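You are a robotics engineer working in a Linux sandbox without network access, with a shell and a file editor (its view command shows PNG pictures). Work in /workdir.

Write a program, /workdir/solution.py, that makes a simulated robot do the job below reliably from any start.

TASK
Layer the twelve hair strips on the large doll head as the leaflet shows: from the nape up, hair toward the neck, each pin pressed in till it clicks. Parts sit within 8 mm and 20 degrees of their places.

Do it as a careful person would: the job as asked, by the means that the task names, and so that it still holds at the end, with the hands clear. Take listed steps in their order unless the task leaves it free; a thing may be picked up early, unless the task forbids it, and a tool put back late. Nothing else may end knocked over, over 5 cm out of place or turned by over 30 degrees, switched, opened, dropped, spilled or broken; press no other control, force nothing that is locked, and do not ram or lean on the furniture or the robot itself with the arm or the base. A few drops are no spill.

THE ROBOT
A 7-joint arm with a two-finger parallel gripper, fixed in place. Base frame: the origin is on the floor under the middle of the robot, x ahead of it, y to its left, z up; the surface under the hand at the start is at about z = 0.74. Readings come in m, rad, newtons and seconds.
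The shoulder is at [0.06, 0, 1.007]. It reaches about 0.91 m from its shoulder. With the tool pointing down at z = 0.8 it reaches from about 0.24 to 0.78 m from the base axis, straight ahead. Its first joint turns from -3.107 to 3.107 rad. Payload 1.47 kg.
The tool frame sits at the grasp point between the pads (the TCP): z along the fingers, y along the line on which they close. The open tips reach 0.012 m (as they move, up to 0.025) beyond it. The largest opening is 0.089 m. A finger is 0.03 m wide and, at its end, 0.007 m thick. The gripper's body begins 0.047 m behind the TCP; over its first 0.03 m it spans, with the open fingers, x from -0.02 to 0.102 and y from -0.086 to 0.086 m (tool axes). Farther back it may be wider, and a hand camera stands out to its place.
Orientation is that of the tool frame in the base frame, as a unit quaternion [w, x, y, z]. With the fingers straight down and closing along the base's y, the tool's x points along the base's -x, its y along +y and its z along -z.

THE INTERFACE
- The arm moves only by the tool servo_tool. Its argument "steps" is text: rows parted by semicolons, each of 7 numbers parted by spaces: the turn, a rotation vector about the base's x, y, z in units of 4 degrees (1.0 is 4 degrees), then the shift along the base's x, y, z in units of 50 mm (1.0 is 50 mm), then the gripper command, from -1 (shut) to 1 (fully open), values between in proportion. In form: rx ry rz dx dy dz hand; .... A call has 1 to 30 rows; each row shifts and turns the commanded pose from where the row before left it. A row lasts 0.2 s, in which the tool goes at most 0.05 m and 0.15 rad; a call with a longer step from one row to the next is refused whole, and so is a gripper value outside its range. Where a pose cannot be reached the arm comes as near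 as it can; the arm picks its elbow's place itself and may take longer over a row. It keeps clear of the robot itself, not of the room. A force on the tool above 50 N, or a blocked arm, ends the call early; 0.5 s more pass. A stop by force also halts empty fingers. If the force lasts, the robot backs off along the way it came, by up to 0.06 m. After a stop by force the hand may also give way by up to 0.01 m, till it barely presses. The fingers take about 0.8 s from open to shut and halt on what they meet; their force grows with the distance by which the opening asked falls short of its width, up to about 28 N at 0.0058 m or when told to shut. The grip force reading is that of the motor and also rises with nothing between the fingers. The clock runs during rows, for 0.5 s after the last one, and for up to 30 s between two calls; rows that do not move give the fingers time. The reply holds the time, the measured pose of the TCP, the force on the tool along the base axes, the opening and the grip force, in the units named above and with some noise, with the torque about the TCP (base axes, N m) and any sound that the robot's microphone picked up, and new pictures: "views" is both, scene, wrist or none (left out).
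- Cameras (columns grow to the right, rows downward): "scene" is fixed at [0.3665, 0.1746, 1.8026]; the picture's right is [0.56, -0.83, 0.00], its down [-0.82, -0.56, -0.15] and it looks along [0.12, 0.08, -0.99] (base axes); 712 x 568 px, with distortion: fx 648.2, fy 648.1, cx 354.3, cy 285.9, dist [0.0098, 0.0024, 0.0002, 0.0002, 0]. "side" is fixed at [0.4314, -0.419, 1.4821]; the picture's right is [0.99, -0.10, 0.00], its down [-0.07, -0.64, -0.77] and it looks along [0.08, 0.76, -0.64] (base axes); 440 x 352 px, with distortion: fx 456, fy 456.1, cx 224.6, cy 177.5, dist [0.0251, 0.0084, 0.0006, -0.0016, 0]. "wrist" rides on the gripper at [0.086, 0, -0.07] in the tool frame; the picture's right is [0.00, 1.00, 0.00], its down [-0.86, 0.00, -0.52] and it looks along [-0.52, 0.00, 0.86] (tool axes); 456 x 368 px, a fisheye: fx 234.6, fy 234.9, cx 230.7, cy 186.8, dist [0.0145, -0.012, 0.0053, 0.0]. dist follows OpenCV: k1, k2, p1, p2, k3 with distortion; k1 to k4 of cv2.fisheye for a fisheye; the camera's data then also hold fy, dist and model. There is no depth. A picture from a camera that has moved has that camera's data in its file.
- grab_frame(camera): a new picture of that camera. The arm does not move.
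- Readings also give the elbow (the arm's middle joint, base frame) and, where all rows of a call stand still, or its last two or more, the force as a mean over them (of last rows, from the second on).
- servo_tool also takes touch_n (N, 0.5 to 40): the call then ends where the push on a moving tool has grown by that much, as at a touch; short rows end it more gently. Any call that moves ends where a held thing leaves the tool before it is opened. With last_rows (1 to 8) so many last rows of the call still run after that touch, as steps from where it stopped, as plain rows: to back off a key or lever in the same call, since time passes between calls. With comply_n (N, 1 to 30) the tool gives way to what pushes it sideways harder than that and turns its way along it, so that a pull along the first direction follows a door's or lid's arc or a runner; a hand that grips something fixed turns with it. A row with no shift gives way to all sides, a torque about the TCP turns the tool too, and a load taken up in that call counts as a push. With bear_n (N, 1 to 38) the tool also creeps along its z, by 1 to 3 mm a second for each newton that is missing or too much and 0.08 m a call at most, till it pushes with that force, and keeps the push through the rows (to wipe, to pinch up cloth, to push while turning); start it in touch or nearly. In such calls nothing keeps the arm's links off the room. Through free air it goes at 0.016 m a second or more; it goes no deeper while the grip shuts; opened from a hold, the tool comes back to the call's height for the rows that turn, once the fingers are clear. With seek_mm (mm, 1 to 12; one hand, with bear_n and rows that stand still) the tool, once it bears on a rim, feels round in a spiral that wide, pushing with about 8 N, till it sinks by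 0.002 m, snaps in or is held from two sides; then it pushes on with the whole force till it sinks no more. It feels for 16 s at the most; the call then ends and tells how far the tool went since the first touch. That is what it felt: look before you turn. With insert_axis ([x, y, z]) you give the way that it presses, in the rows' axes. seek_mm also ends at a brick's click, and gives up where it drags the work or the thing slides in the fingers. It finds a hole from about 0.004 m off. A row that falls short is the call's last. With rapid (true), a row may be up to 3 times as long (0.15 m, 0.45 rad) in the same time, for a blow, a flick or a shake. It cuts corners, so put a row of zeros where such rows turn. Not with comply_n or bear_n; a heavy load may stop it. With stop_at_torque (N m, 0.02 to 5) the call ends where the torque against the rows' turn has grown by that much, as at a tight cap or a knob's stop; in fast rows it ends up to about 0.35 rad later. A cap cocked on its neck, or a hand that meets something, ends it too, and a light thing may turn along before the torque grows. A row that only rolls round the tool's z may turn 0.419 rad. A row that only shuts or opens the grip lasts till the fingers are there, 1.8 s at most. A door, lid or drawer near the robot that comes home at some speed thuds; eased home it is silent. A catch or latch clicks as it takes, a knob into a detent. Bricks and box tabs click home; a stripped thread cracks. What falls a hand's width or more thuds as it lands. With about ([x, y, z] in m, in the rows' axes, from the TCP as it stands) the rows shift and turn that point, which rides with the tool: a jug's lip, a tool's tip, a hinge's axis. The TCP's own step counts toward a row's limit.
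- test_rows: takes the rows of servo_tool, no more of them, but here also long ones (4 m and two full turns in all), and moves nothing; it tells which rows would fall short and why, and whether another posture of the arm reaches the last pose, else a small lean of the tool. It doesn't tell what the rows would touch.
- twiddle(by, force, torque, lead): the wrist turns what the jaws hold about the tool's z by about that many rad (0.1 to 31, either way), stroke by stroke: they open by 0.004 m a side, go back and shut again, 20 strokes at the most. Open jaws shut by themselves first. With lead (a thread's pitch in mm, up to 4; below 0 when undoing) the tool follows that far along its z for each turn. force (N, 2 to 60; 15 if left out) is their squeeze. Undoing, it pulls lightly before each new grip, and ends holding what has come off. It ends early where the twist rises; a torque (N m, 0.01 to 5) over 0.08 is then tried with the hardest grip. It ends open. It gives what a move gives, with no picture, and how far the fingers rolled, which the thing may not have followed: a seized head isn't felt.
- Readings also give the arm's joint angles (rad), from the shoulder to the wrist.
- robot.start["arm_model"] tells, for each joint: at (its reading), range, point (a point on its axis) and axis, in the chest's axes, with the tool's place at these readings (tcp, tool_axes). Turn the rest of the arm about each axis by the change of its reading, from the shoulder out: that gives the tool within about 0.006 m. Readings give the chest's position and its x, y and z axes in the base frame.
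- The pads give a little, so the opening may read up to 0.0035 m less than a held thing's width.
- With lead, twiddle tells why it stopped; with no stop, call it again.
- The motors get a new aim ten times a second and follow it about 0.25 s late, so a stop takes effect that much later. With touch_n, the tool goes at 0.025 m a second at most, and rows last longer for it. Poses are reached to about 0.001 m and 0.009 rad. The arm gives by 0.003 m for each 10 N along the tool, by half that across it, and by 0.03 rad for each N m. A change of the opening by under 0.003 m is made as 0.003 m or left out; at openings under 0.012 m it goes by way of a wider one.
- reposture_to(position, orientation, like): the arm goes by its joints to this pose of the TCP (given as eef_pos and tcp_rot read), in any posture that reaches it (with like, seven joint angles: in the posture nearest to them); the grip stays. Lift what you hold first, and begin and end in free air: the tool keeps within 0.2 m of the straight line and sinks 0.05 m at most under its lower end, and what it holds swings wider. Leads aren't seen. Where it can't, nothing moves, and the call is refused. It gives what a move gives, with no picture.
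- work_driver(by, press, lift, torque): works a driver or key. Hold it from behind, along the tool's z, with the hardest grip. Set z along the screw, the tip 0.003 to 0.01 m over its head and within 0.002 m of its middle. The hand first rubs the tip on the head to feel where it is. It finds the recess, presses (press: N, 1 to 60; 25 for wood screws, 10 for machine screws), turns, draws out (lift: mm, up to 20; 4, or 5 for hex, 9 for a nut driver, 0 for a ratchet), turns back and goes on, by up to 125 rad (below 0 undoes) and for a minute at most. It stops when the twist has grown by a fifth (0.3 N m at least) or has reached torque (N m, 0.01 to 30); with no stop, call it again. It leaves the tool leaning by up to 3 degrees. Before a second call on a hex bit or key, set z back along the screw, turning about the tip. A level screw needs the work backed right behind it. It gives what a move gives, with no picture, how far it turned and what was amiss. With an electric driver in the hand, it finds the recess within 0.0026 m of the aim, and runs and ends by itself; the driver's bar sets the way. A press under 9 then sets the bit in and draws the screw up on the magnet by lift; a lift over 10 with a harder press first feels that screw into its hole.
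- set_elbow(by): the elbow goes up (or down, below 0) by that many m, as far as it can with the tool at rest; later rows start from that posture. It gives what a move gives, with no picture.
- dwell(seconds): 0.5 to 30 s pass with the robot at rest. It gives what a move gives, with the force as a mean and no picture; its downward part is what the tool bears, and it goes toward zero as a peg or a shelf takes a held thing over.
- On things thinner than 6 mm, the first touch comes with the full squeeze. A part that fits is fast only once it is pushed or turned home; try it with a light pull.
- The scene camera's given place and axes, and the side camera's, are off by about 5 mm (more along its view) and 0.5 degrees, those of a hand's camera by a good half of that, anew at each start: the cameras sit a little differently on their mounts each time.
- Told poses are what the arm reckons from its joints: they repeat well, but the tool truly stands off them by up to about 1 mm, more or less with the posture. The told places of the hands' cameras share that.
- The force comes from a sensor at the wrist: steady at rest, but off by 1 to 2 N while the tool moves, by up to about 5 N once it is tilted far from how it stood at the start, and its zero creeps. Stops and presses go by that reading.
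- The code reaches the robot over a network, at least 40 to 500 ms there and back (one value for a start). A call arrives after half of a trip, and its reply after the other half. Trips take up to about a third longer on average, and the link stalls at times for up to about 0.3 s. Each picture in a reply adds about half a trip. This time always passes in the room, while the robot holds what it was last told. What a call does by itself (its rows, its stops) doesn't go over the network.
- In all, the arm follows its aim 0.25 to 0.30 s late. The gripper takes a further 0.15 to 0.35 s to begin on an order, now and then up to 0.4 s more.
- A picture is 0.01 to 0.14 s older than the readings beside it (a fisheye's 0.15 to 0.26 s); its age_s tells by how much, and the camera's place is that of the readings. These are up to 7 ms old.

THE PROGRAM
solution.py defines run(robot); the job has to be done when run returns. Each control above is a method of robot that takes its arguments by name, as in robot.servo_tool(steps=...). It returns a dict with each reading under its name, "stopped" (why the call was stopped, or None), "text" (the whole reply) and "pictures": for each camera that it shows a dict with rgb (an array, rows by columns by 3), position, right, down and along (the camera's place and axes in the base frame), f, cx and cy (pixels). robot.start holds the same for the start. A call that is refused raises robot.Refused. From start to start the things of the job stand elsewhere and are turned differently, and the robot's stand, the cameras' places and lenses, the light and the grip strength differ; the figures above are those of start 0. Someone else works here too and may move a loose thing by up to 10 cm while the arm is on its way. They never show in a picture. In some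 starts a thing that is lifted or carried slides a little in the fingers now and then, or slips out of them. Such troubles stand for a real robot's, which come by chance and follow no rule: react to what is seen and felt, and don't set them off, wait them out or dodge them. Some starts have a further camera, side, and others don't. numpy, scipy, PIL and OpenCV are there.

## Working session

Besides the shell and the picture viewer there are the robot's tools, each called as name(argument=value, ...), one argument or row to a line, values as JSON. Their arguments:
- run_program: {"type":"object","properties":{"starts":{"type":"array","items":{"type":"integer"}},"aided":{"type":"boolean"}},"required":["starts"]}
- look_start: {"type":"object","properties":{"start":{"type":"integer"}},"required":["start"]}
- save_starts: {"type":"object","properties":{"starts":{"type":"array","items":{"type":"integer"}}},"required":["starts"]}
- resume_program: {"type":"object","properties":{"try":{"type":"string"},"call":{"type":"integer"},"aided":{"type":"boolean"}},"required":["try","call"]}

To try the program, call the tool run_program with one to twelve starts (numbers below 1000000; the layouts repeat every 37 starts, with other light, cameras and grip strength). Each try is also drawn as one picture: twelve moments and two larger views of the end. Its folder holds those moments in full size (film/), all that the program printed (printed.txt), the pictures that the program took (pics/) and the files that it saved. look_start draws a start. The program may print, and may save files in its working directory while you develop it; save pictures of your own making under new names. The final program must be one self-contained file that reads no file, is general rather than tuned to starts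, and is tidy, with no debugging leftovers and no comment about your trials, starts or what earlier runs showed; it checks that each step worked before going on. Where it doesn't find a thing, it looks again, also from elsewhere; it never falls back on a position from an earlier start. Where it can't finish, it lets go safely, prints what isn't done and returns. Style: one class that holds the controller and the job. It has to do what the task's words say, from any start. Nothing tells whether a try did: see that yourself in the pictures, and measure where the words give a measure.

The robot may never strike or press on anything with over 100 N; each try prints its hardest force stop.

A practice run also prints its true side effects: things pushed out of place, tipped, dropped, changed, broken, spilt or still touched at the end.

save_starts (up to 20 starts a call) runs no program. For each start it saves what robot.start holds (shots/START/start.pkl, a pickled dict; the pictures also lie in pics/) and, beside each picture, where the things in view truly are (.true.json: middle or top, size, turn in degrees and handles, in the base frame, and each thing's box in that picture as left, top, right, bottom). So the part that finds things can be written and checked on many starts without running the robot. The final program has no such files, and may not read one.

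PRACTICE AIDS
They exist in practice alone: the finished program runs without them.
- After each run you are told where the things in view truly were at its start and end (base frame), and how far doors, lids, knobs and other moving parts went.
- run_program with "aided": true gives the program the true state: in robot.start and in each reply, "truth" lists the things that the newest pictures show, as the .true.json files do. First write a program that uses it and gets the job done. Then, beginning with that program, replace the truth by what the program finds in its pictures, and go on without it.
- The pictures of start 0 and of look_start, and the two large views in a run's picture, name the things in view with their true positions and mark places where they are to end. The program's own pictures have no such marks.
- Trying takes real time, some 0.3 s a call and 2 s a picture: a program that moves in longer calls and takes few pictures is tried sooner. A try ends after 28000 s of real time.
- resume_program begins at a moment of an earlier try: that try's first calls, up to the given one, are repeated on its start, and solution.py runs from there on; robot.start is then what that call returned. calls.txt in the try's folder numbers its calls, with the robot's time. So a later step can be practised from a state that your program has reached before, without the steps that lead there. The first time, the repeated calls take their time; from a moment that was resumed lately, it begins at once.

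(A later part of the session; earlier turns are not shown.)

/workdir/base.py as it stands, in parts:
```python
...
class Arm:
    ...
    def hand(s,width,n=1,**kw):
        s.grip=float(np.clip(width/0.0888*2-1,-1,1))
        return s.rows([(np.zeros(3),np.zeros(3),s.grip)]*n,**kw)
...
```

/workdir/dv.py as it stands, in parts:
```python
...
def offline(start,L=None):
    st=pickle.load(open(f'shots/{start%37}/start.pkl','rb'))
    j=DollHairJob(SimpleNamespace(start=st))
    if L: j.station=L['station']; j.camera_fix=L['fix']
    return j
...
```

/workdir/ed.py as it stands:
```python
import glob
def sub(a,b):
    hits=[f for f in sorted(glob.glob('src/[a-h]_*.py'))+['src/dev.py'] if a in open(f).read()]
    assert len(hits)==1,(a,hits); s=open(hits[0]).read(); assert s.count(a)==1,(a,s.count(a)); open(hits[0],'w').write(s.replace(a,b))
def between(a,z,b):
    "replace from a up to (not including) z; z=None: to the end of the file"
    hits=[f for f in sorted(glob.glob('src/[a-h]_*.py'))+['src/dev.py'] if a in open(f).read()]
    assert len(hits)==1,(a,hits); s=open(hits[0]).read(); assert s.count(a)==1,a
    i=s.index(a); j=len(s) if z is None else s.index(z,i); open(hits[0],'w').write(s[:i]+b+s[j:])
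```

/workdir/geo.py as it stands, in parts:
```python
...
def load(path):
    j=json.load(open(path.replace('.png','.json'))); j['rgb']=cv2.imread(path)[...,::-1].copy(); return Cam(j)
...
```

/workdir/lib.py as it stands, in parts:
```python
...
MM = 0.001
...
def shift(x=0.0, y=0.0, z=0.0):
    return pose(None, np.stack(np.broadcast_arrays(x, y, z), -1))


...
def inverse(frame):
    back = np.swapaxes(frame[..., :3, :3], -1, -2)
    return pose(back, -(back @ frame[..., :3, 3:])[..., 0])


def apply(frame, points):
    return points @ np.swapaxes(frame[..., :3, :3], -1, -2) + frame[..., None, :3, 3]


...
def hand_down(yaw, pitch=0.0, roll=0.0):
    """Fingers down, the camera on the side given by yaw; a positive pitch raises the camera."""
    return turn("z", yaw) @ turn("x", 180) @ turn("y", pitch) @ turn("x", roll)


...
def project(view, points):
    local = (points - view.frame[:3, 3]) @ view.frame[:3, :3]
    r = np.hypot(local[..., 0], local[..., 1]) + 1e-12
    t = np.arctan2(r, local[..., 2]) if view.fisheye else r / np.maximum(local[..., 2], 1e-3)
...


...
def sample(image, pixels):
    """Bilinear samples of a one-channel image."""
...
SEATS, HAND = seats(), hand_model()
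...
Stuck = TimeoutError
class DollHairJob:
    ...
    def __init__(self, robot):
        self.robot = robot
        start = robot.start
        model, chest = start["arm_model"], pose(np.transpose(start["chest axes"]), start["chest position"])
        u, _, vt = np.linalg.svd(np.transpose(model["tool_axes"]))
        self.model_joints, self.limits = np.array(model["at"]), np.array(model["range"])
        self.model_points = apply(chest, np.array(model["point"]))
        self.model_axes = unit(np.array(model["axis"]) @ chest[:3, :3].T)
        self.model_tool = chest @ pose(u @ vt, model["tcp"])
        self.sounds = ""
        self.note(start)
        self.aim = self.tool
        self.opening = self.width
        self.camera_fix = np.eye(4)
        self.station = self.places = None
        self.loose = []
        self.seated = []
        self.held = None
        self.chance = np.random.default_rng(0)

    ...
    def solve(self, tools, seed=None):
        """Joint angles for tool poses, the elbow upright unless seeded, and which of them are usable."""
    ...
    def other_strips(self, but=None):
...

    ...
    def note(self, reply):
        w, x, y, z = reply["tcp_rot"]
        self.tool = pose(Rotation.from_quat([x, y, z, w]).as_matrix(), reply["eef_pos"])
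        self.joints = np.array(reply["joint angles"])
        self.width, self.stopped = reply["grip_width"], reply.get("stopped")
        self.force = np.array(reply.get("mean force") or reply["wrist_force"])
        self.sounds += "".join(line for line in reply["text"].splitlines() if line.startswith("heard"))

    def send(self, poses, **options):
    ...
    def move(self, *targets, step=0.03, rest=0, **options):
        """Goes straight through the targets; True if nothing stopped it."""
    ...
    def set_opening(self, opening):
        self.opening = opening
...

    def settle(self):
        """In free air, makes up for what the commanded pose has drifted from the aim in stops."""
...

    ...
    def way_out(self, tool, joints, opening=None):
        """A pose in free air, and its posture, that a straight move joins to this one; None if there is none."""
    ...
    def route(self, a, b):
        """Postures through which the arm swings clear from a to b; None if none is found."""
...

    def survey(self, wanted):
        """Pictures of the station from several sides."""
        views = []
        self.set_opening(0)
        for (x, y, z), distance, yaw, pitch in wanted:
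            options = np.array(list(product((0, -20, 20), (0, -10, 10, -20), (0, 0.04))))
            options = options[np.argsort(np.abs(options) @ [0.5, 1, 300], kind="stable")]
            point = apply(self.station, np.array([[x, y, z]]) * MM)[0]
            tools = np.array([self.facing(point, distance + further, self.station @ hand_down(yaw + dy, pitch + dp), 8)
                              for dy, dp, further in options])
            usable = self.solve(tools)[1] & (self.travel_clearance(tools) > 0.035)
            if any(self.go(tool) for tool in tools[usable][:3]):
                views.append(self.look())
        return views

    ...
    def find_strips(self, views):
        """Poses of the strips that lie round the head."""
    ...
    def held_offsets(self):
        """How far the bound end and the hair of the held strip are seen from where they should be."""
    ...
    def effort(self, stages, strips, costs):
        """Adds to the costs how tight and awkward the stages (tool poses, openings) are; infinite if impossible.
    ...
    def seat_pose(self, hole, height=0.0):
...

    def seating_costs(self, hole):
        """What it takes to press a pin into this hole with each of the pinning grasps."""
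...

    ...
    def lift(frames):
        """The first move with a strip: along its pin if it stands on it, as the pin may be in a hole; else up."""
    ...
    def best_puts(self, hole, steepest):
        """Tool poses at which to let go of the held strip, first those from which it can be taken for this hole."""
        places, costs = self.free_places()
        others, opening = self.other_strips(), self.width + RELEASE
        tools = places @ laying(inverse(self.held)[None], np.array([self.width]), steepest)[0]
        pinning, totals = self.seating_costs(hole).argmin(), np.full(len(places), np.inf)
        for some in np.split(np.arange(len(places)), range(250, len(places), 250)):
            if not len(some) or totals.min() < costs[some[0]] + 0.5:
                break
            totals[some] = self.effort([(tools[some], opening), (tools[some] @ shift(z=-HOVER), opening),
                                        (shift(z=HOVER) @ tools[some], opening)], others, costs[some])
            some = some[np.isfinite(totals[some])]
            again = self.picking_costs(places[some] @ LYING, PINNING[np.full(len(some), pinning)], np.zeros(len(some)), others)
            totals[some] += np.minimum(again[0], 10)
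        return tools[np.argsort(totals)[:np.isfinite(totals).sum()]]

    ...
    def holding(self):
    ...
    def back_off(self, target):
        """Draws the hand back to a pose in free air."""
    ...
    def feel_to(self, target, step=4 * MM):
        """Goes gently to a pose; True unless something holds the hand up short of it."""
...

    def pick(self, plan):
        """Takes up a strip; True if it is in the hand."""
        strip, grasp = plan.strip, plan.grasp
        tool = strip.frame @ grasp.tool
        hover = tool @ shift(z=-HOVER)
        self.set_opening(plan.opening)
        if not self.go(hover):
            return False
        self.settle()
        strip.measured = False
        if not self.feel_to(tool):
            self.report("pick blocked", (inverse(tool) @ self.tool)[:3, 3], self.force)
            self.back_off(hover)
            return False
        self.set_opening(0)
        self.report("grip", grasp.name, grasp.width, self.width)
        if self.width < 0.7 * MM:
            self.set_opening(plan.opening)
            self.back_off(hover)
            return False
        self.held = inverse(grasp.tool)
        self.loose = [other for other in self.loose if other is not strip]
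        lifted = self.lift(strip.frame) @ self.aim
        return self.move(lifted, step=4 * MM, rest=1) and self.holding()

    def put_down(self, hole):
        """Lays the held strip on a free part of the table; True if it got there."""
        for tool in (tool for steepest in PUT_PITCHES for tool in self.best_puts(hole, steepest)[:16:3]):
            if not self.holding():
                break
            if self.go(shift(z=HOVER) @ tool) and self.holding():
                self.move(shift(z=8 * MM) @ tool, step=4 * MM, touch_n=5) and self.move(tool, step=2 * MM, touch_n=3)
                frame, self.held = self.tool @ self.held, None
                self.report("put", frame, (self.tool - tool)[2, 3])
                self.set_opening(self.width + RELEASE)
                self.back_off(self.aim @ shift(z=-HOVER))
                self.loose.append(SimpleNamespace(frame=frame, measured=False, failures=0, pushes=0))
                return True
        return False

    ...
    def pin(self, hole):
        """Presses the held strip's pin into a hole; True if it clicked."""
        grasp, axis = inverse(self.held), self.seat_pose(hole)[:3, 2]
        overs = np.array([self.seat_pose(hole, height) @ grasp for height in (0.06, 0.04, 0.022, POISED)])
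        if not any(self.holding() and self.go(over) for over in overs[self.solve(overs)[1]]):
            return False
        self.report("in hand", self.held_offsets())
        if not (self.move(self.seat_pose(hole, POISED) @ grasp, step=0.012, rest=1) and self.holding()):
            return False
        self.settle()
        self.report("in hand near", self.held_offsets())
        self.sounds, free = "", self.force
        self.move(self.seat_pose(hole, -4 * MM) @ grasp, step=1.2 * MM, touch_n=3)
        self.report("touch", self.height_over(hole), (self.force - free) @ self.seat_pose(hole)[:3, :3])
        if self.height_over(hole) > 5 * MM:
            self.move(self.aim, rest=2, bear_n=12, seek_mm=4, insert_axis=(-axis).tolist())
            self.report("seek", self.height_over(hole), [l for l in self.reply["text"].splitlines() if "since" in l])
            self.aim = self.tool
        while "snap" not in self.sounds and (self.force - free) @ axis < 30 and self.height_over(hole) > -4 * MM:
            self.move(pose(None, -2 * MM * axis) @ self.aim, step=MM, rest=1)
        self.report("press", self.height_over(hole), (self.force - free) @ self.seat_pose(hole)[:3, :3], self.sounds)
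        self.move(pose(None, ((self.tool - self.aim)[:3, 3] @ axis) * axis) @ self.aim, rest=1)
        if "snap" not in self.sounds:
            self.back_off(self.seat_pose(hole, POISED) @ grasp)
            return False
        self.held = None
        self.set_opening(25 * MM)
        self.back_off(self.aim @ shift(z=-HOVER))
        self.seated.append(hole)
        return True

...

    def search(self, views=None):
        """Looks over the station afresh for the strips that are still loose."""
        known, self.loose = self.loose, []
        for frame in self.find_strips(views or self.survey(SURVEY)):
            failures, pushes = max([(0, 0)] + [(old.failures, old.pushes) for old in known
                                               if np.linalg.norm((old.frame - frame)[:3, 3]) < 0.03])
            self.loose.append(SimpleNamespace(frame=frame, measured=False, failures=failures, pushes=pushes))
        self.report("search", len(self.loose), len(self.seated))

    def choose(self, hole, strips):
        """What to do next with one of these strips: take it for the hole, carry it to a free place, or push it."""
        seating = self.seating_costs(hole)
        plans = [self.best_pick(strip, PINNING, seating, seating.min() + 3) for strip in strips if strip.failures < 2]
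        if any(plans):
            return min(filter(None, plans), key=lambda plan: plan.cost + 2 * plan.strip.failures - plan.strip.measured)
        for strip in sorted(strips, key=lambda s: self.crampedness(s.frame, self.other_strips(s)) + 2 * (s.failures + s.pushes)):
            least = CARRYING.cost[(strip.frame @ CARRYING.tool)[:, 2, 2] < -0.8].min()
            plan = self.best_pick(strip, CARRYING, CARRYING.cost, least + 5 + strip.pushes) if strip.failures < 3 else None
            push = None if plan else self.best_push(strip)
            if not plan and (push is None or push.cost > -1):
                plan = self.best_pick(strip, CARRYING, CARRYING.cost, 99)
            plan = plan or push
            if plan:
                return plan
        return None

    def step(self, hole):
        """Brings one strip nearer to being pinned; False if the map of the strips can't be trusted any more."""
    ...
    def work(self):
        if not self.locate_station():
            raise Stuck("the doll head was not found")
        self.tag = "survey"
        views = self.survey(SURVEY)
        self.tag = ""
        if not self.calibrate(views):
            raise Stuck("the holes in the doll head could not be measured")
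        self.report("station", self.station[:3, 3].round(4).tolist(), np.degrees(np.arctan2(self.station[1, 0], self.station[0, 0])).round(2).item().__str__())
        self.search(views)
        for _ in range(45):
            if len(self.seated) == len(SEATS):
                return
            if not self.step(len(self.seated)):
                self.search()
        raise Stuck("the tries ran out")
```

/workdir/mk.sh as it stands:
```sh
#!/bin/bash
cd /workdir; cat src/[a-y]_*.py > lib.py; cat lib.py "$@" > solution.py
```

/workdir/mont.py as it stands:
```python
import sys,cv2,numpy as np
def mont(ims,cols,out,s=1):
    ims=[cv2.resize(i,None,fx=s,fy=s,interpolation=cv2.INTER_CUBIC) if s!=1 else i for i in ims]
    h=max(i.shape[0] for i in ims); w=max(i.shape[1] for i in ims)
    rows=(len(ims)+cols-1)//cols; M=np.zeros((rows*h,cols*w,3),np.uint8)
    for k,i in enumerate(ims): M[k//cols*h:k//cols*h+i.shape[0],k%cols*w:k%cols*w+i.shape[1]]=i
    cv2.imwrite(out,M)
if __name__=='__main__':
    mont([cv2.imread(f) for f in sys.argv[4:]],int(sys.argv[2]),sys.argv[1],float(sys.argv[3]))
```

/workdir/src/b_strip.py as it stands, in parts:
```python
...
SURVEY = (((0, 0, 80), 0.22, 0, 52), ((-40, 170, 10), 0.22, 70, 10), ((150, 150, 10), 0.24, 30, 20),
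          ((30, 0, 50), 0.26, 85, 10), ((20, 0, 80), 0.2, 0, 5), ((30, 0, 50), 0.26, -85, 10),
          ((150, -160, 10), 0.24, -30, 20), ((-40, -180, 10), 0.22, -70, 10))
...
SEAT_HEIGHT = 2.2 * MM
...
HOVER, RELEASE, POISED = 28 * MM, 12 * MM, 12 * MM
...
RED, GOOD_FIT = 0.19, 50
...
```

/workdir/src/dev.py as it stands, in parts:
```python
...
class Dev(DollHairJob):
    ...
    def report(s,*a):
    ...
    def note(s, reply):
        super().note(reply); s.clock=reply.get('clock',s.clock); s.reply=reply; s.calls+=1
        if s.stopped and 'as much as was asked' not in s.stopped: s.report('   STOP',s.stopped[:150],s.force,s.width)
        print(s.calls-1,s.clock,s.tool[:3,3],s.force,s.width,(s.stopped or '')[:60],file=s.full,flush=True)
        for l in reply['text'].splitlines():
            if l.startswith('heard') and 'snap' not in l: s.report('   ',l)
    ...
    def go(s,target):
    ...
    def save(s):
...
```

```bash
cd /workdir && python - <<'EOF'
from ed import *
between('    def pick(self, plan):','    def put_down','''    def pick(self, plan):
        """Takes up a strip; True if it is in the hand."""
        strip, grasp = plan.strip, plan.grasp
        tool = strip.frame @ grasp.tool
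        hover = tool @ shift(z=-HOVER)
        self.set_opening(plan.opening)
        if not self.go(hover):
            return False
        self.settle()
        strip.measured = False
        if self.feel_to(tool):
            self.set_opening(0)
            self.report("grip", grasp.name, grasp.width, self.width)
            self.held = inverse(grasp.tool)
            if self.holding() and self.move(self.lift(strip.frame) @ self.aim, step=4 * MM, rest=1) and self.holding():
                self.loose = [other for other in self.loose if other is not strip]
                return True
            self.held = None
            self.set_opening(plan.opening)
        else:
            self.report("pick blocked", (inverse(tool) @ self.tool)[:3, 3], self.force)
        self.back_off(hover)
        return False

''')
sub('''        pinning, totals = self.seating_costs(hole).argmin(), np.full(len(places), np.inf)
''','''        costs = costs + self.chance.random(len(costs)) * (0.3 if (tools[0] @ self.held)[2, 2] > 0.5 else 1.5)
        pinning, totals = self.seating_costs(hole).argmin(), np.full(len(places), np.inf)
''')
sub('totals.min() < costs[some[0]] + 0.5','totals.min() < costs[some].min() + 0.5')
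sub('''        self.report("in hand", self.held_offsets())
''','')
sub('''    def survey(self, wanted):
        """Pictures of the station from several sides."""
        views = []
        self.set_opening(0)
        for (x, y, z), distance, yaw, pitch in wanted:
''','''    def survey(self, wanted, stray=0.0):
        """Pictures of the station from several sides, each up to so many degrees off the usual one."""
        views = []
        self.set_opening(0)
        for (x, y, z), distance, yaw, pitch in wanted:
            yaw, pitch = (yaw, pitch) + stray * self.chance.uniform(-1, 1, 2) * [1, 0.4]
''')
between('    def search(self, views=None):','    def choose','''    def search(self, views=None):
        """Looks over the station afresh for the strips that are still loose."""
        known, self.loose = self.loose, []
        for frame in self.find_strips(views or self.survey(SURVEY, 30)):
            failures, pushes = max([(0, 0)] + [(old.failures, old.pushes) for old in known
                                               if np.linalg.norm((old.frame - frame)[:3, 3]) < 0.03])
            self.loose.append(SimpleNamespace(frame=frame, measured=False, failures=failures, pushes=pushes))
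        self.report("search", len(self.loose), len(self.seated))

    def review(self):
        """Looks at the head and strikes off the seats that show no strip."""
        self.popped = False
        spots = apply(self.station @ SEATS, np.array(list(product((-4, 0, 4), (0, 4, 8), [SEAT_HEIGHT / MM + 7]))) * MM)
        for view in self.survey(SURVEY[4:5]):
            red = (sample(view.red, project(view, spots)) > RED).mean(1)
            self.report("review", red.round(1).tolist())
            self.seated = [hole for hole in self.seated if red[hole] > 0.5]

''')
between('        for _ in range(45):','        raise Stuck("the tries','''        for _ in range(45):
            if self.popped or len(self.seated) == len(SEATS):
                self.review()
            if len(self.seated) == len(SEATS):
                return
            if not self.step(min(set(range(len(SEATS))) - set(self.seated))):
                self.search()
''')
sub('''        self.sounds += "".join(line for line in reply["text"].splitlines() if line.startswith("heard"))
''','''        heard = "".join(line for line in reply["text"].splitlines() if line.startswith("heard"))
        self.clicked, self.popped = self.clicked or "snap" in heard, self.popped or "pop" in heard
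''')
sub('        self.sounds = ""\n','        self.clicked = self.popped = False\n')
sub('self.sounds, free = "", self.force','self.clicked, free = False, self.force')
sub('while "snap" not in self.sounds and','while not self.clicked and')
sub('self.seat_pose(hole)[:3, :3], self.sounds)','self.seat_pose(hole)[:3, :3], "snap" if self.clicked else "NO CLICK")')
sub('if "snap" not in self.sounds:','if not self.clicked:')
sub("print(s.calls-1,s.clock,s.tool[:3,3],s.force,s.width,","print(s.calls-1,s.clock,s.tool[:3,3],s.joints.round(2).tolist(),s.force,s.width,")
EOF
cat > src/x6.py <<'EOF'

def run(robot):
    j=Dev(robot)
    try:
        j.work()
    except Stuck as e: print(e)
    finally:
        print('seated',len(j.seated),'cpu %.0f'%time.process_time())
        j.save()
EOF
./mk.sh src/dev.py src/x6.py; export OMP_NUM_THREADS=1
cat > t30.py <<'EOF'
# router test: random pairs of hover poses
from dv import *
import time
lay=pickle.load(open('lay.pkl','rb')); rng=np.random.default_rng(0)
for s in map(int,sys.argv[1:]):
    j=offline(s); j.station=lay[s]['station']; j.seated=list(range(9)); j.opening=j.width=0.028
    n=600; T=j.station@shift(rng.uniform(-.14,.2,n),rng.uniform(-.22,.22,n),0.06)@hand_down(rng.uniform(0,360,n),rng.uniform(-28,66,n))
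    c=j.effort([(T,0.028),(shift(z=-0.03)@T,0.028),(T,0.028)],j.other_strips(),np.zeros(n)); T=T[c<2]; q=j.solve(T)[0]
    W=[j.way_out(t,k) for t,k in zip(T[:60],q)]; print('L',s,len(T),'no way out',sum(w is None for w in W),end=' ')
    Q=[(w or (t,k))[1] for w,t,k in zip(W,T,q)]; t0=time.time()
    R=[j.route(a,b) for a,b in zip(Q[:-1],Q[1:])]
    print('lens',np.bincount([0 if r is None else len(r) for r in R]),'%.2fs each'%((time.time()-t0)/len(R)))
EOF
python t30.py 1 11 18 27 29
```

```text
L 1 50 no way out 0 lens [ 0 28 20  1] 0.06s each
L 11 41 no way out 0 lens [ 0 11 28  1] 0.10s each
L 18 37 no way out 0 lens [ 0 19 16  1] 0.07s each
L 27 44 no way out 0 lens [ 0 14 27  2] 0.08s each
L 29 48 no way out 0 lens [ 0 15 31  1] 0.10s each
```

run_program(
  starts=[11,18,28,4,16,20,24,36],
)

```text
start 11: the program ran to its end; ended at 2470 s after 1383 calls; force stops 0; side effects: none; picture: runs/013_start11/film.png
truly, at the start (base frame, m): pinned hair strip middle [0.235, 0.608, 0.751], turned 0.0 degrees; pinned hair strip middle [0.385, 0.591, 0.744], turned -178.0 degrees; pinned hair strip middle [0.43, 0.506, 0.744], turned -58.0 degrees; pinned hair strip middle [0.375, 0.366, 0.744], turned 2.0 degrees; pinned hair strip middle [0.533, 0.341, 0.744], turned -23.0 degrees; pinned hair strip middle [0.543, 0.457, 0.744], turned -9.0 degrees; pinned hair strip middle [0.592, 0.291, 0.751], turned 169.0 degrees; pinned hair strip middle [0.511, 0.529, 0.744], turned -101.0 degrees; pinned hair strip middle [0.491, 0.588, 0.744], turned -180.0 degrees; pinned hair strip middle [0.409, 0.287, 0.75], turned 138.0 degrees; pinned hair strip middle [0.674, 0.44, 0.744], turned -107.0 degrees; pinned hair strip middle [0.641, 0.557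, 0.751], turned -66.0 degrees
truly, at the end (base frame, m): pinned hair strip middle [0.421, 0.382, 0.881], turned -8.0 degrees; pinned hair strip middle [0.423, 0.364, 0.869], turned -10.0 degrees; pinned hair strip middle [0.452, 0.4, 0.895], turned -1.0 degrees; pinned hair strip middle [0.49, 0.426, 0.882], turned 13.0 degrees; pinned hair strip middle [0.417, 0.403, 0.886], turned -10.0 degrees; pinned hair strip middle [0.452, 0.422, 0.895], turned 0.0 degrees; pinned hair strip middle [0.481, 0.364, 0.869], turned 9.0 degrees; pinned hair strip middle [0.452, 0.379, 0.889], turned 0.0 degrees; pinned hair strip middle [0.487, 0.403, 0.886], turned 11.0 degrees; pinned hair strip middle [0.484, 0.382, 0.881], turned 10.0 degrees; pinned hair strip middle [0.453, 0.361, 0.876], turned 1.0 degrees; pinned hair strip middle [0.414, 0.426, 0.882], turned -14.0 degrees; cracked eye middle [0.79, 0.4, 0.757], turned 0.0 degrees; blue eye middle [0.897, 0.464, 0.804], turned 0.0 degrees; face plate middle [0.915, 0.455, 0.818], turned 0.0 degrees; blue eye middle [0.933, 0.464, 0.804], turned 0.0 degrees
truly, parts that move: teal mailer right inner wall turns from 90 (shut) to 0 (open) degrees: 0 at the start, 0 to 0 on the way, 0 at the end; teal mailer right wall top turns from 90 (shut) to 0 (open) degrees: 0 at the start, 0 to 0 on the way, 0 at the end; teal mailer right lid wing turns from 90 (shut) to 0 (open) degrees: 0 at the start, 0 to 0 on the way, 0 at the end; teal mailer right back ear turns from 90 (shut) to 0 (open) degrees: 0 at the start, 0 to 0 on the way, 0 at the end
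the tries ran out
seated 10 cpu 296

start 18: the program ran to its end; ended at 2741 s after 1376 calls; force stops 0; side effects: none; picture: runs/013_start18/film.png
truly, at the start (base frame, m): pinned hair strip middle [0.745, 0.459, 0.744], turned 31.0 degrees; pinned hair strip middle [0.572, 0.457, 0.744], turned 51.0 degrees; pinned hair strip middle [0.483, 0.292, 0.75], turned 59.0 degrees; pinned hair strip middle [0.691, 0.189, 0.744], turned 41.0 degrees; pinned hair strip middle [0.623, 0.341, 0.748], turned -129.0 degrees; pinned hair strip middle [0.494, 0.382, 0.748], turned 158.0 degrees; pinned hair strip middle [0.463, 0.095, 0.744], turned 3.0 degrees; pinned hair strip middle [0.488, 0.192, 0.748], turned 118.0 degrees; pinned hair strip middle [0.79, 0.289, 0.744], turned -142.0 degrees; pinned hair strip middle [0.762, 0.025, 0.74], turned -93.0 degrees; pinned hair strip middle [0.707, 0.267, 0.744], turned -42.0 degrees; pinned hair strip middle [0.791, 0.162, 0.748], turned -12.0 degrees; cracked eye middle [0.6, -0.09, 0.757], turned -90.0 degrees; face plate middle [0.655, -0.215, 0.818], turned -90.0 degrees; blue eye middle [0.664, -0.197, 0.804], turned -90.0 degrees; blue eye middle [0.664, -0.233, 0.804], turned -90.0 degrees
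truly, at the end (base frame, m): pinned hair strip middle [0.745, 0.459, 0.744], turned 31.0 degrees; pinned hair strip middle [0.562, 0.247, 0.876], turned -88.0 degrees; pinned hair strip middle [0.603, 0.214, 0.886], turned -80.0 degrees; pinned hair strip middle [0.582, 0.28, 0.881], turned -100.0 degrees; pinned hair strip middle [0.603, 0.283, 0.886], turned -100.0 degrees; pinned hair strip middle [0.579, 0.248, 0.889], turned -91.0 degrees; pinned hair strip middle [0.564, 0.219, 0.869], turned -79.0 degrees; pinned hair strip middle [0.488, 0.192, 0.748], turned 118.0 degrees; pinned hair strip middle [0.6, 0.248, 0.895], turned -91.0 degrees; pinned hair strip middle [0.564, 0.278, 0.869], turned -100.0 degrees; pinned hair strip middle [0.582, 0.217, 0.881], turned -82.0 degrees; pinned hair strip middle [0.699, 0.229, 0.751], turned -63.0 degrees; doll hairbrush middle [0.771, 0.52, 0.748], turned -2.0 degrees; lace card middle [0.645, 0.522, 0.748], turned 3.0 degrees; teal mailer right inner wall middle [0.625, 0.622, 0.741], turned to 0.0 degrees (shut 90.0, open 0.0); doll eye box middle [0.535, 0.52, 0.748], turned -6.0 degrees
truly, parts that move: teal mailer right inner wall turns from 90 (shut) to 0 (open) degrees: 0 at the start, 0 to 0 on the way, 0 at the end; teal mailer right wall top turns from 90 (shut) to 0 (open) degrees: 0 at the start, 0 to 0 on the way, 0 at the end; teal mailer right front ear turns from 90 (shut) to 0 (open) degrees: -0 at the start, -0 to -0 on the way, -0 at the end
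the tries ran out
seated 9 cpu 449

start 28: the program ran to its end; ended at 2329 s after 1394 calls; force stops 0; side effects: none; picture: runs/013_start28/film.png
truly, at the start (base frame, m): pinned hair strip middle [0.493, 0.416, 0.748], turned -59.0 degrees; pinned hair strip middle [0.45, 0.359, 0.744], turned -15.0 degrees; pinned hair strip middle [0.426, 0.516, 0.744], turned 133.0 degrees; pinned hair strip middle [0.536, 0.33, 0.744], turned 49.0 degrees; pinned hair strip middle [0.569, 0.435, 0.744], turned -110.0 degrees; pinned hair strip middle [0.313, 0.302, 0.756], turned -135.0 degrees; pinned hair strip middle [0.24, 0.285, 0.744], turned 26.0 degrees; pinned hair strip middle [0.369, 0.275, 0.751], turned 116.0 degrees; pinned hair strip middle [0.462, 0.128, 0.744], turned 52.0 degrees; pinned hair strip middle [0.603, 0.298, 0.744], turned 174.0 degrees; pinned hair strip middle [0.533, 0.186, 0.744], turned 143.0 degrees; pinned hair strip middle [0.672, 0.339, 0.744], turned -136.0 degrees; doll eye box middle [0.223, 0.392, 0.748], turned 39.0 degrees; teal mailer right front ear middle [0.081, 0.524, 0.741], turned to -0.0 degrees (shut 90.0, open 0.0); teal mailer right inner wall middle [0.214, 0.528, 0.741], turned to 0.0 degrees (shut 90.0, open 0.0); teal mailer right wall top middle [0.187, 0.556, 0.741], turned to 0.0 degrees (shut 90.0, open 0.0)
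truly, at the end (base frame, m): pinned hair strip middle [0.488, 0.224, 0.886], turned -35.0 degrees; pinned hair strip middle [0.453, 0.291, 0.882], turned -59.0 degrees; pinned hair strip middle [0.434, 0.219, 0.876], turned -45.0 degrees; pinned hair strip middle [0.477, 0.262, 0.895], turned -45.0 degrees; pinned hair strip middle [0.415, 0.241, 0.869], turned -53.0 degrees; pinned hair strip middle [0.439, 0.273, 0.886], turned -56.0 degrees; pinned hair strip middle [0.471, 0.211, 0.881], turned -36.0 degrees; pinned hair strip middle [0.507, 0.238, 0.882], turned -30.0 degrees; pinned hair strip middle [0.446, 0.232, 0.889], turned -46.0 degrees; pinned hair strip middle [0.456, 0.2, 0.869], turned -37.0 degrees; pinned hair strip middle [0.461, 0.246, 0.895], turned -45.0 degrees; pinned hair strip middle [0.426, 0.256, 0.881], turned -55.0 degrees; cracked eye middle [0.7, 0.007, 0.757], turned -45.0 degrees; blue eye middle [0.821, -0.023, 0.804], turned -45.0 degrees; face plate middle [0.827, -0.042, 0.818], turned -45.0 degrees; blue eye middle [0.846, -0.049, 0.804], turned -45.0 degrees
truly, parts that move: teal mailer right front ear turns from 90 (shut) to 0 (open) degrees: -0 at the start, -0 to -0 on the way, -0 at the end; teal mailer right inner wall turns from 90 (shut) to 0 (open) degrees: 0 at the start, 0 to 0 on the way, 0 at the end; teal mailer right wall top turns from 90 (shut) to 0 (open) degrees: 0 at the start, 0 to 0 on the way, 0 at the end
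the tries ran out
seated 10 cpu 305

start 4: the program ran to its end; ended at 2952 s after 1692 calls; force stops 0; side effects: none; picture: runs/013_start4/film.png
truly, at the start (base frame, m): pinned hair strip middle [0.511, 0.404, 0.744], turned -148.0 degrees; pinned hair strip middle [0.36, 0.595, 0.744], turned 133.0 degrees; pinned hair strip middle [0.281, 0.253, 0.75], turned 147.0 degrees; pinned hair strip middle [0.424, 0.234, 0.744], turned -77.0 degrees; pinned hair strip middle [0.199, 0.393, 0.748], turned 6.0 degrees; pinned hair strip middle [0.4, 0.143, 0.744], turned -99.0 degrees; pinned hair strip middle [0.431, 0.419, 0.744], turned -146.0 degrees; pinned hair strip middle [0.222, 0.308, 0.744], turned 120.0 degrees; pinned hair strip middle [0.543, 0.207, 0.749], turned -74.0 degrees; pinned hair strip middle [0.512, 0.49, 0.744], turned 61.0 degrees; pinned hair strip middle [0.665, 0.282, 0.744], turned 66.0 degrees; pinned hair strip middle [0.564, 0.434, 0.744], turned 32.0 degrees
truly, at the end (base frame, m): pinned hair strip middle [0.344, 0.312, 0.869], turned -55.0 degrees; pinned hair strip middle [0.363, 0.29, 0.876], turned -45.0 degrees; pinned hair strip middle [0.391, 0.317, 0.895], turned -45.0 degrees; pinned hair strip middle [0.435, 0.309, 0.882], turned -32.0 degrees; pinned hair strip middle [0.417, 0.295, 0.886], turned -35.0 degrees; pinned hair strip middle [0.406, 0.333, 0.895], turned -45.0 degrees; pinned hair strip middle [0.355, 0.327, 0.881], turned -54.0 degrees; pinned hair strip middle [0.222, 0.308, 0.744], turned 120.0 degrees; pinned hair strip middle [0.368, 0.343, 0.886], turned -54.0 degrees; pinned hair strip middle [0.385, 0.271, 0.869], turned -36.0 degrees; pinned hair strip middle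 [0.376, 0.302, 0.889], turned -45.0 degrees; pinned hair strip middle [0.4, 0.281, 0.881], turned -36.0 degrees; cracked eye middle [0.629, 0.078, 0.757], turned -45.0 degrees; face plate middle [0.757, 0.028, 0.818], turned -45.0 degrees; leaflet middle [0.635, 0.561, 0.873], turned -45.0 degrees
truly, parts that move: teal mailer right inner wall turns from 90 (shut) to 0 (open) degrees: 0 at the start, 0 to 0 on the way, 0 at the end; teal mailer right wall top turns from 90 (shut) to 0 (open) degrees: 0 at the start, 0 to 0 on the way, 0 at the end; teal mailer right front ear turns from 90 (shut) to 0 (open) degrees: -0 at the start, -0 to -0 on the way, -0 at the end
the tries ran out
seated 11 cpu 406

start 16: the program ran to its end; ended at 2579 s after 1525 calls; force stops 0; side effects: none; picture: runs/013_start16/film.png
truly, at the start (base frame, m): pinned hair strip middle [0.375, 0.314, 0.748], turned -21.0 degrees; pinned hair strip middle [0.563, 0.487, 0.744], turned 118.0 degrees; pinned hair strip middle [0.564, 0.312, 0.744], turned -42.0 degrees; pinned hair strip middle [0.498, 0.112, 0.744], turned 1.0 degrees; pinned hair strip middle [0.325, 0.448, 0.751], turned 23.0 degrees; pinned hair strip middle [0.371, 0.359, 0.748], turned -71.0 degrees; pinned hair strip middle [0.599, 0.383, 0.744], turned 57.0 degrees; pinned hair strip middle [0.477, 0.441, 0.744], turned -173.0 degrees; pinned hair strip middle [0.617, 0.454, 0.744], turned 33.0 degrees; pinned hair strip middle [0.744, 0.326, 0.744], turned -24.0 degrees; pinned hair strip middle [0.499, 0.241, 0.744], turned 139.0 degrees; pinned hair strip middle [0.477, 0.177, 0.751], turned 133.0 degrees
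truly, at the end (base frame, m): pinned hair strip middle [0.36, 0.289, 0.748], turned -15.0 degrees; pinned hair strip middle [0.447, 0.302, 0.889], turned -44.0 degrees; pinned hair strip middle [0.461, 0.317, 0.895], turned -46.0 degrees; pinned hair strip middle [0.488, 0.295, 0.886], turned -35.0 degrees; pinned hair strip middle [0.456, 0.271, 0.869], turned -36.0 degrees; pinned hair strip middle [0.33, 0.3, 0.748], turned -41.0 degrees; pinned hair strip middle [0.434, 0.29, 0.876], turned -45.0 degrees; pinned hair strip middle [0.426, 0.327, 0.881], turned -55.0 degrees; pinned hair strip middle [0.415, 0.312, 0.869], turned -55.0 degrees; pinned hair strip middle [0.506, 0.309, 0.882], turned -31.0 degrees; pinned hair strip middle [0.439, 0.344, 0.886], turned -55.0 degrees; pinned hair strip middle [0.471, 0.281, 0.881], turned -36.0 degrees; cracked eye middle [0.7, 0.078, 0.757], turned -45.0 degrees; blue eye middle [0.821, 0.047, 0.804], turned -45.0 degrees; face plate middle [0.827, 0.028, 0.818], turned -45.0 degrees; blue eye middle [0.846, 0.022, 0.804], turned -45.0 degrees
truly, parts that move: teal mailer right inner wall turns from 90 (shut) to 0 (open) degrees: 0 at the start, 0 to 0 on the way, 0 at the end; teal mailer right wall top turns from 90 (shut) to 0 (open) degrees: 0 at the start, 0 to 0 on the way, 0 at the end
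the tries ran out
seated 10 cpu 337

start 20: the program ran to its end; ended at 2826 s after 1354 calls; force stops 0; side effects: none; picture: runs/013_start20/film.png
truly, at the start (base frame, m): pinned hair strip middle [0.332, 0.433, 0.744], turned 135.0 degrees; pinned hair strip middle [0.536, 0.397, 0.751], turned 49.0 degrees; pinned hair strip middle [0.41, 0.424, 0.744], turned -133.0 degrees; pinned hair strip middle [0.442, 0.475, 0.744], turned -89.0 degrees; pinned hair strip middle [0.266, 0.391, 0.748], turned -79.0 degrees; pinned hair strip middle [0.122, 0.388, 0.744], turned 162.0 degrees; pinned hair strip middle [0.471, 0.193, 0.744], turned 126.0 degrees; pinned hair strip middle [0.317, 0.225, 0.744], turned 123.0 degrees; pinned hair strip middle [0.213, 0.318, 0.744], turned 157.0 degrees; pinned hair strip middle [0.586, 0.268, 0.744], turned -30.0 degrees; pinned hair strip middle [0.266, 0.553, 0.744], turned 110.0 degrees; pinned hair strip middle [0.426, 0.314, 0.744], turned 4.0 degrees; cracked eye middle [0.559, 0.078, 0.757], turned -45.0 degrees; face plate middle [0.686, 0.028, 0.818], turned -45.0 degrees
truly, at the end (base frame, m): pinned hair strip middle [0.305, 0.302, 0.889], turned -45.0 degrees; pinned hair strip middle [0.315, 0.271, 0.869], turned -36.0 degrees; pinned hair strip middle [0.329, 0.282, 0.881], turned -36.0 degrees; pinned hair strip middle [0.273, 0.312, 0.869], turned -54.0 degrees; pinned hair strip middle [0.297, 0.344, 0.886], turned -55.0 degrees; pinned hair strip middle [0.284, 0.327, 0.881], turned -54.0 degrees; pinned hair strip middle [0.346, 0.295, 0.886], turned -35.0 degrees; pinned hair strip middle [0.365, 0.309, 0.882], turned -32.0 degrees; pinned hair strip middle [0.32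, 0.317, 0.895], turned -46.0 degrees; pinned hair strip middle [0.586, 0.268, 0.744], turned -30.0 degrees; pinned hair strip middle [0.292, 0.29, 0.876], turned -45.0 degrees; pinned hair strip middle [0.335, 0.333, 0.895], turned -45.0 degrees; cracked eye middle [0.559, 0.078, 0.757], turned -45.0 degrees; blue eye middle [0.68, 0.047, 0.804], turned -45.0 degrees; face plate middle [0.686, 0.028, 0.818], turned -45.0 degrees; blue eye middle [0.705, 0.022, 0.804], turned -45.0 degrees
truly, parts that move: teal mailer right inner wall turns from 90 (shut) to 0 (open) degrees: 0 at the start, 0 to 0 on the way, 0 at the end; teal mailer right wall top turns from 90 (shut) to 0 (open) degrees: 0 at the start, 0 to 0 on the way, 0 at the end
the tries ran out
seated 11 cpu 405

start 24: the program ran to its end; ended at 2496 s after 1453 calls; force stops 0; side effects: none; picture: runs/013_start24/film.png
truly, at the start (base frame, m): pinned hair strip middle [0.22, 0.593, 0.744], turned -52.0 degrees; pinned hair strip middle [0.261, 0.406, 0.744], turned 56.0 degrees; pinned hair strip middle [0.482, 0.55, 0.744], turned 87.0 degrees; pinned hair strip middle [0.2, 0.479, 0.744], turned 64.0 degrees; pinned hair strip middle [0.481, 0.408, 0.75], turned -9.0 degrees; pinned hair strip middle [0.485, 0.648, 0.751], turned 143.0 degrees; pinned hair strip middle [0.559, 0.336, 0.74], turned -140.0 degrees; pinned hair strip middle [0.538, 0.595, 0.744], turned -154.0 degrees; pinned hair strip middle [0.53, 0.49, 0.744], turned -43.0 degrees; pinned hair strip middle [0.393, 0.366, 0.744], turned -48.0 degrees; pinned hair strip middle [0.42, 0.602, 0.744], turned 77.0 degrees; pinned hair strip middle [0.509, 0.284, 0.744], turned 121.0 degrees
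truly, at the end (base frame, m): pinned hair strip middle [0.363, 0.431, 0.876], turned -44.0 degrees; pinned hair strip middle [0.344, 0.453, 0.869], turned -54.0 degrees; pinned hair strip middle [0.355, 0.468, 0.881], turned -54.0 degrees; pinned hair strip middle [0.4, 0.423, 0.881], turned -36.0 degrees; pinned hair strip middle [0.382, 0.503, 0.882], turned -58.0 degrees; pinned hair strip middle [0.406, 0.474, 0.895], turned -45.0 degrees; pinned hair strip middle [0.376, 0.444, 0.889], turned -45.0 degrees; pinned hair strip middle [0.368, 0.485, 0.886], turned -57.0 degrees; pinned hair strip middle [0.385, 0.412, 0.869], turned -36.0 degrees; pinned hair strip middle [0.435, 0.45, 0.883], turned -33.0 degrees; pinned hair strip middle [0.391, 0.458, 0.895], turned -45.0 degrees; pinned hair strip middle [0.417, 0.436, 0.886], turned -35.0 degrees; cracked eye middle [0.629, 0.219, 0.757], turned -45.0 degrees; blue eye middle [0.75, 0.189, 0.804], turned -45.0 degrees; face plate middle [0.757, 0.17, 0.818], turned -45.0 degrees; blue eye middle [0.776, 0.163, 0.804], turned -45.0 degrees
truly, parts that move: teal mailer right inner wall turns from 90 (shut) to 0 (open) degrees: 0 at the start, 0 to 0 on the way, 0 at the end; teal mailer right wall top turns from 90 (shut) to 0 (open) degrees: 0 at the start, 0 to 0 on the way, 0 at the end; teal mailer right front ear turns from 90 (shut) to 0 (open) degrees: -0 at the start, -0 to -0 on the way, -0 at the end
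the tries ran out
seated 10 cpu 280

start 36: the program ran to its end; ended at 2034 s after 1341 calls; force stops 0; side effects: none; picture: runs/013_start36/film.png
truly, at the start (base frame, m): pinned hair strip middle [0.336, 0.31, 0.744], turned -27.0 degrees; pinned hair strip middle [0.425, 0.404, 0.748], turned -125.0 degrees; pinned hair strip middle [0.306, 0.465, 0.744], turned -59.0 degrees; pinned hair strip middle [0.284, 0.256, 0.744], turned -88.0 degrees; pinned hair strip middle [0.43, 0.57, 0.744], turned -146.0 degrees; pinned hair strip middle [0.418, 0.173, 0.744], turned -39.0 degrees; pinned hair strip middle [0.498, 0.429, 0.744], turned 115.0 degrees; pinned hair strip middle [0.531, 0.304, 0.744], turned 171.0 degrees; pinned hair strip middle [0.561, 0.213, 0.756], turned 45.0 degrees; pinned hair strip middle [0.568, 0.385, 0.744], turned 115.0 degrees; pinned hair strip middle [0.659, 0.245, 0.751], turned -126.0 degrees; pinned hair strip middle [0.383, 0.53, 0.744], turned -110.0 degrees; doll eye box middle [0.187, 0.428, 0.748], turned 39.0 degrees
truly, at the end (base frame, m): pinned hair strip middle [0.471, 0.273, 0.882], turned -33.0 degrees; pinned hair strip middle [0.403, 0.308, 0.886], turned -56.0 degrees; pinned hair strip middle [0.436, 0.246, 0.881], turned -36.0 degrees; pinned hair strip middle [0.411, 0.267, 0.889], turned -44.0 degrees; pinned hair strip middle [0.426, 0.282, 0.895], turned -45.0 degrees; pinned hair strip middle [0.418, 0.327, 0.882], turned -58.0 degrees; pinned hair strip middle [0.398, 0.254, 0.876], turned -45.0 degrees; pinned hair strip middle [0.452, 0.259, 0.886], turned -35.0 degrees; pinned hair strip middle [0.442, 0.297, 0.895], turned -44.0 degrees; pinned hair strip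 middle [0.379, 0.277, 0.869], turned -55.0 degrees; pinned hair strip middle [0.421, 0.235, 0.869], turned -36.0 degrees; pinned hair strip middle [0.39, 0.292, 0.881], turned -56.0 degrees; cracked eye middle [0.665, 0.042, 0.757], turned -45.0 degrees; blue eye middle [0.786, 0.012, 0.804], turned -45.0 degrees; face plate middle [0.792, -0.007, 0.818], turned -45.0 degrees; blue eye middle [0.811, -0.013, 0.804], turned -45.0 degrees
truly, parts that move: teal mailer right inner wall turns from 90 (shut) to 0 (open) degrees: 0 at the start, 0 to 0 on the way, 0 at the end; teal mailer right wall top turns from 90 (shut) to 0 (open) degrees: 0 at the start, 0 to 0 on the way, 0 at the end; teal mailer right lid wing turns from 90 (shut) to 0 (open) degrees: 0 at the start, 0 to 0 on the way, 0 at the end
the tries ran out
seated 10 cpu 238
```

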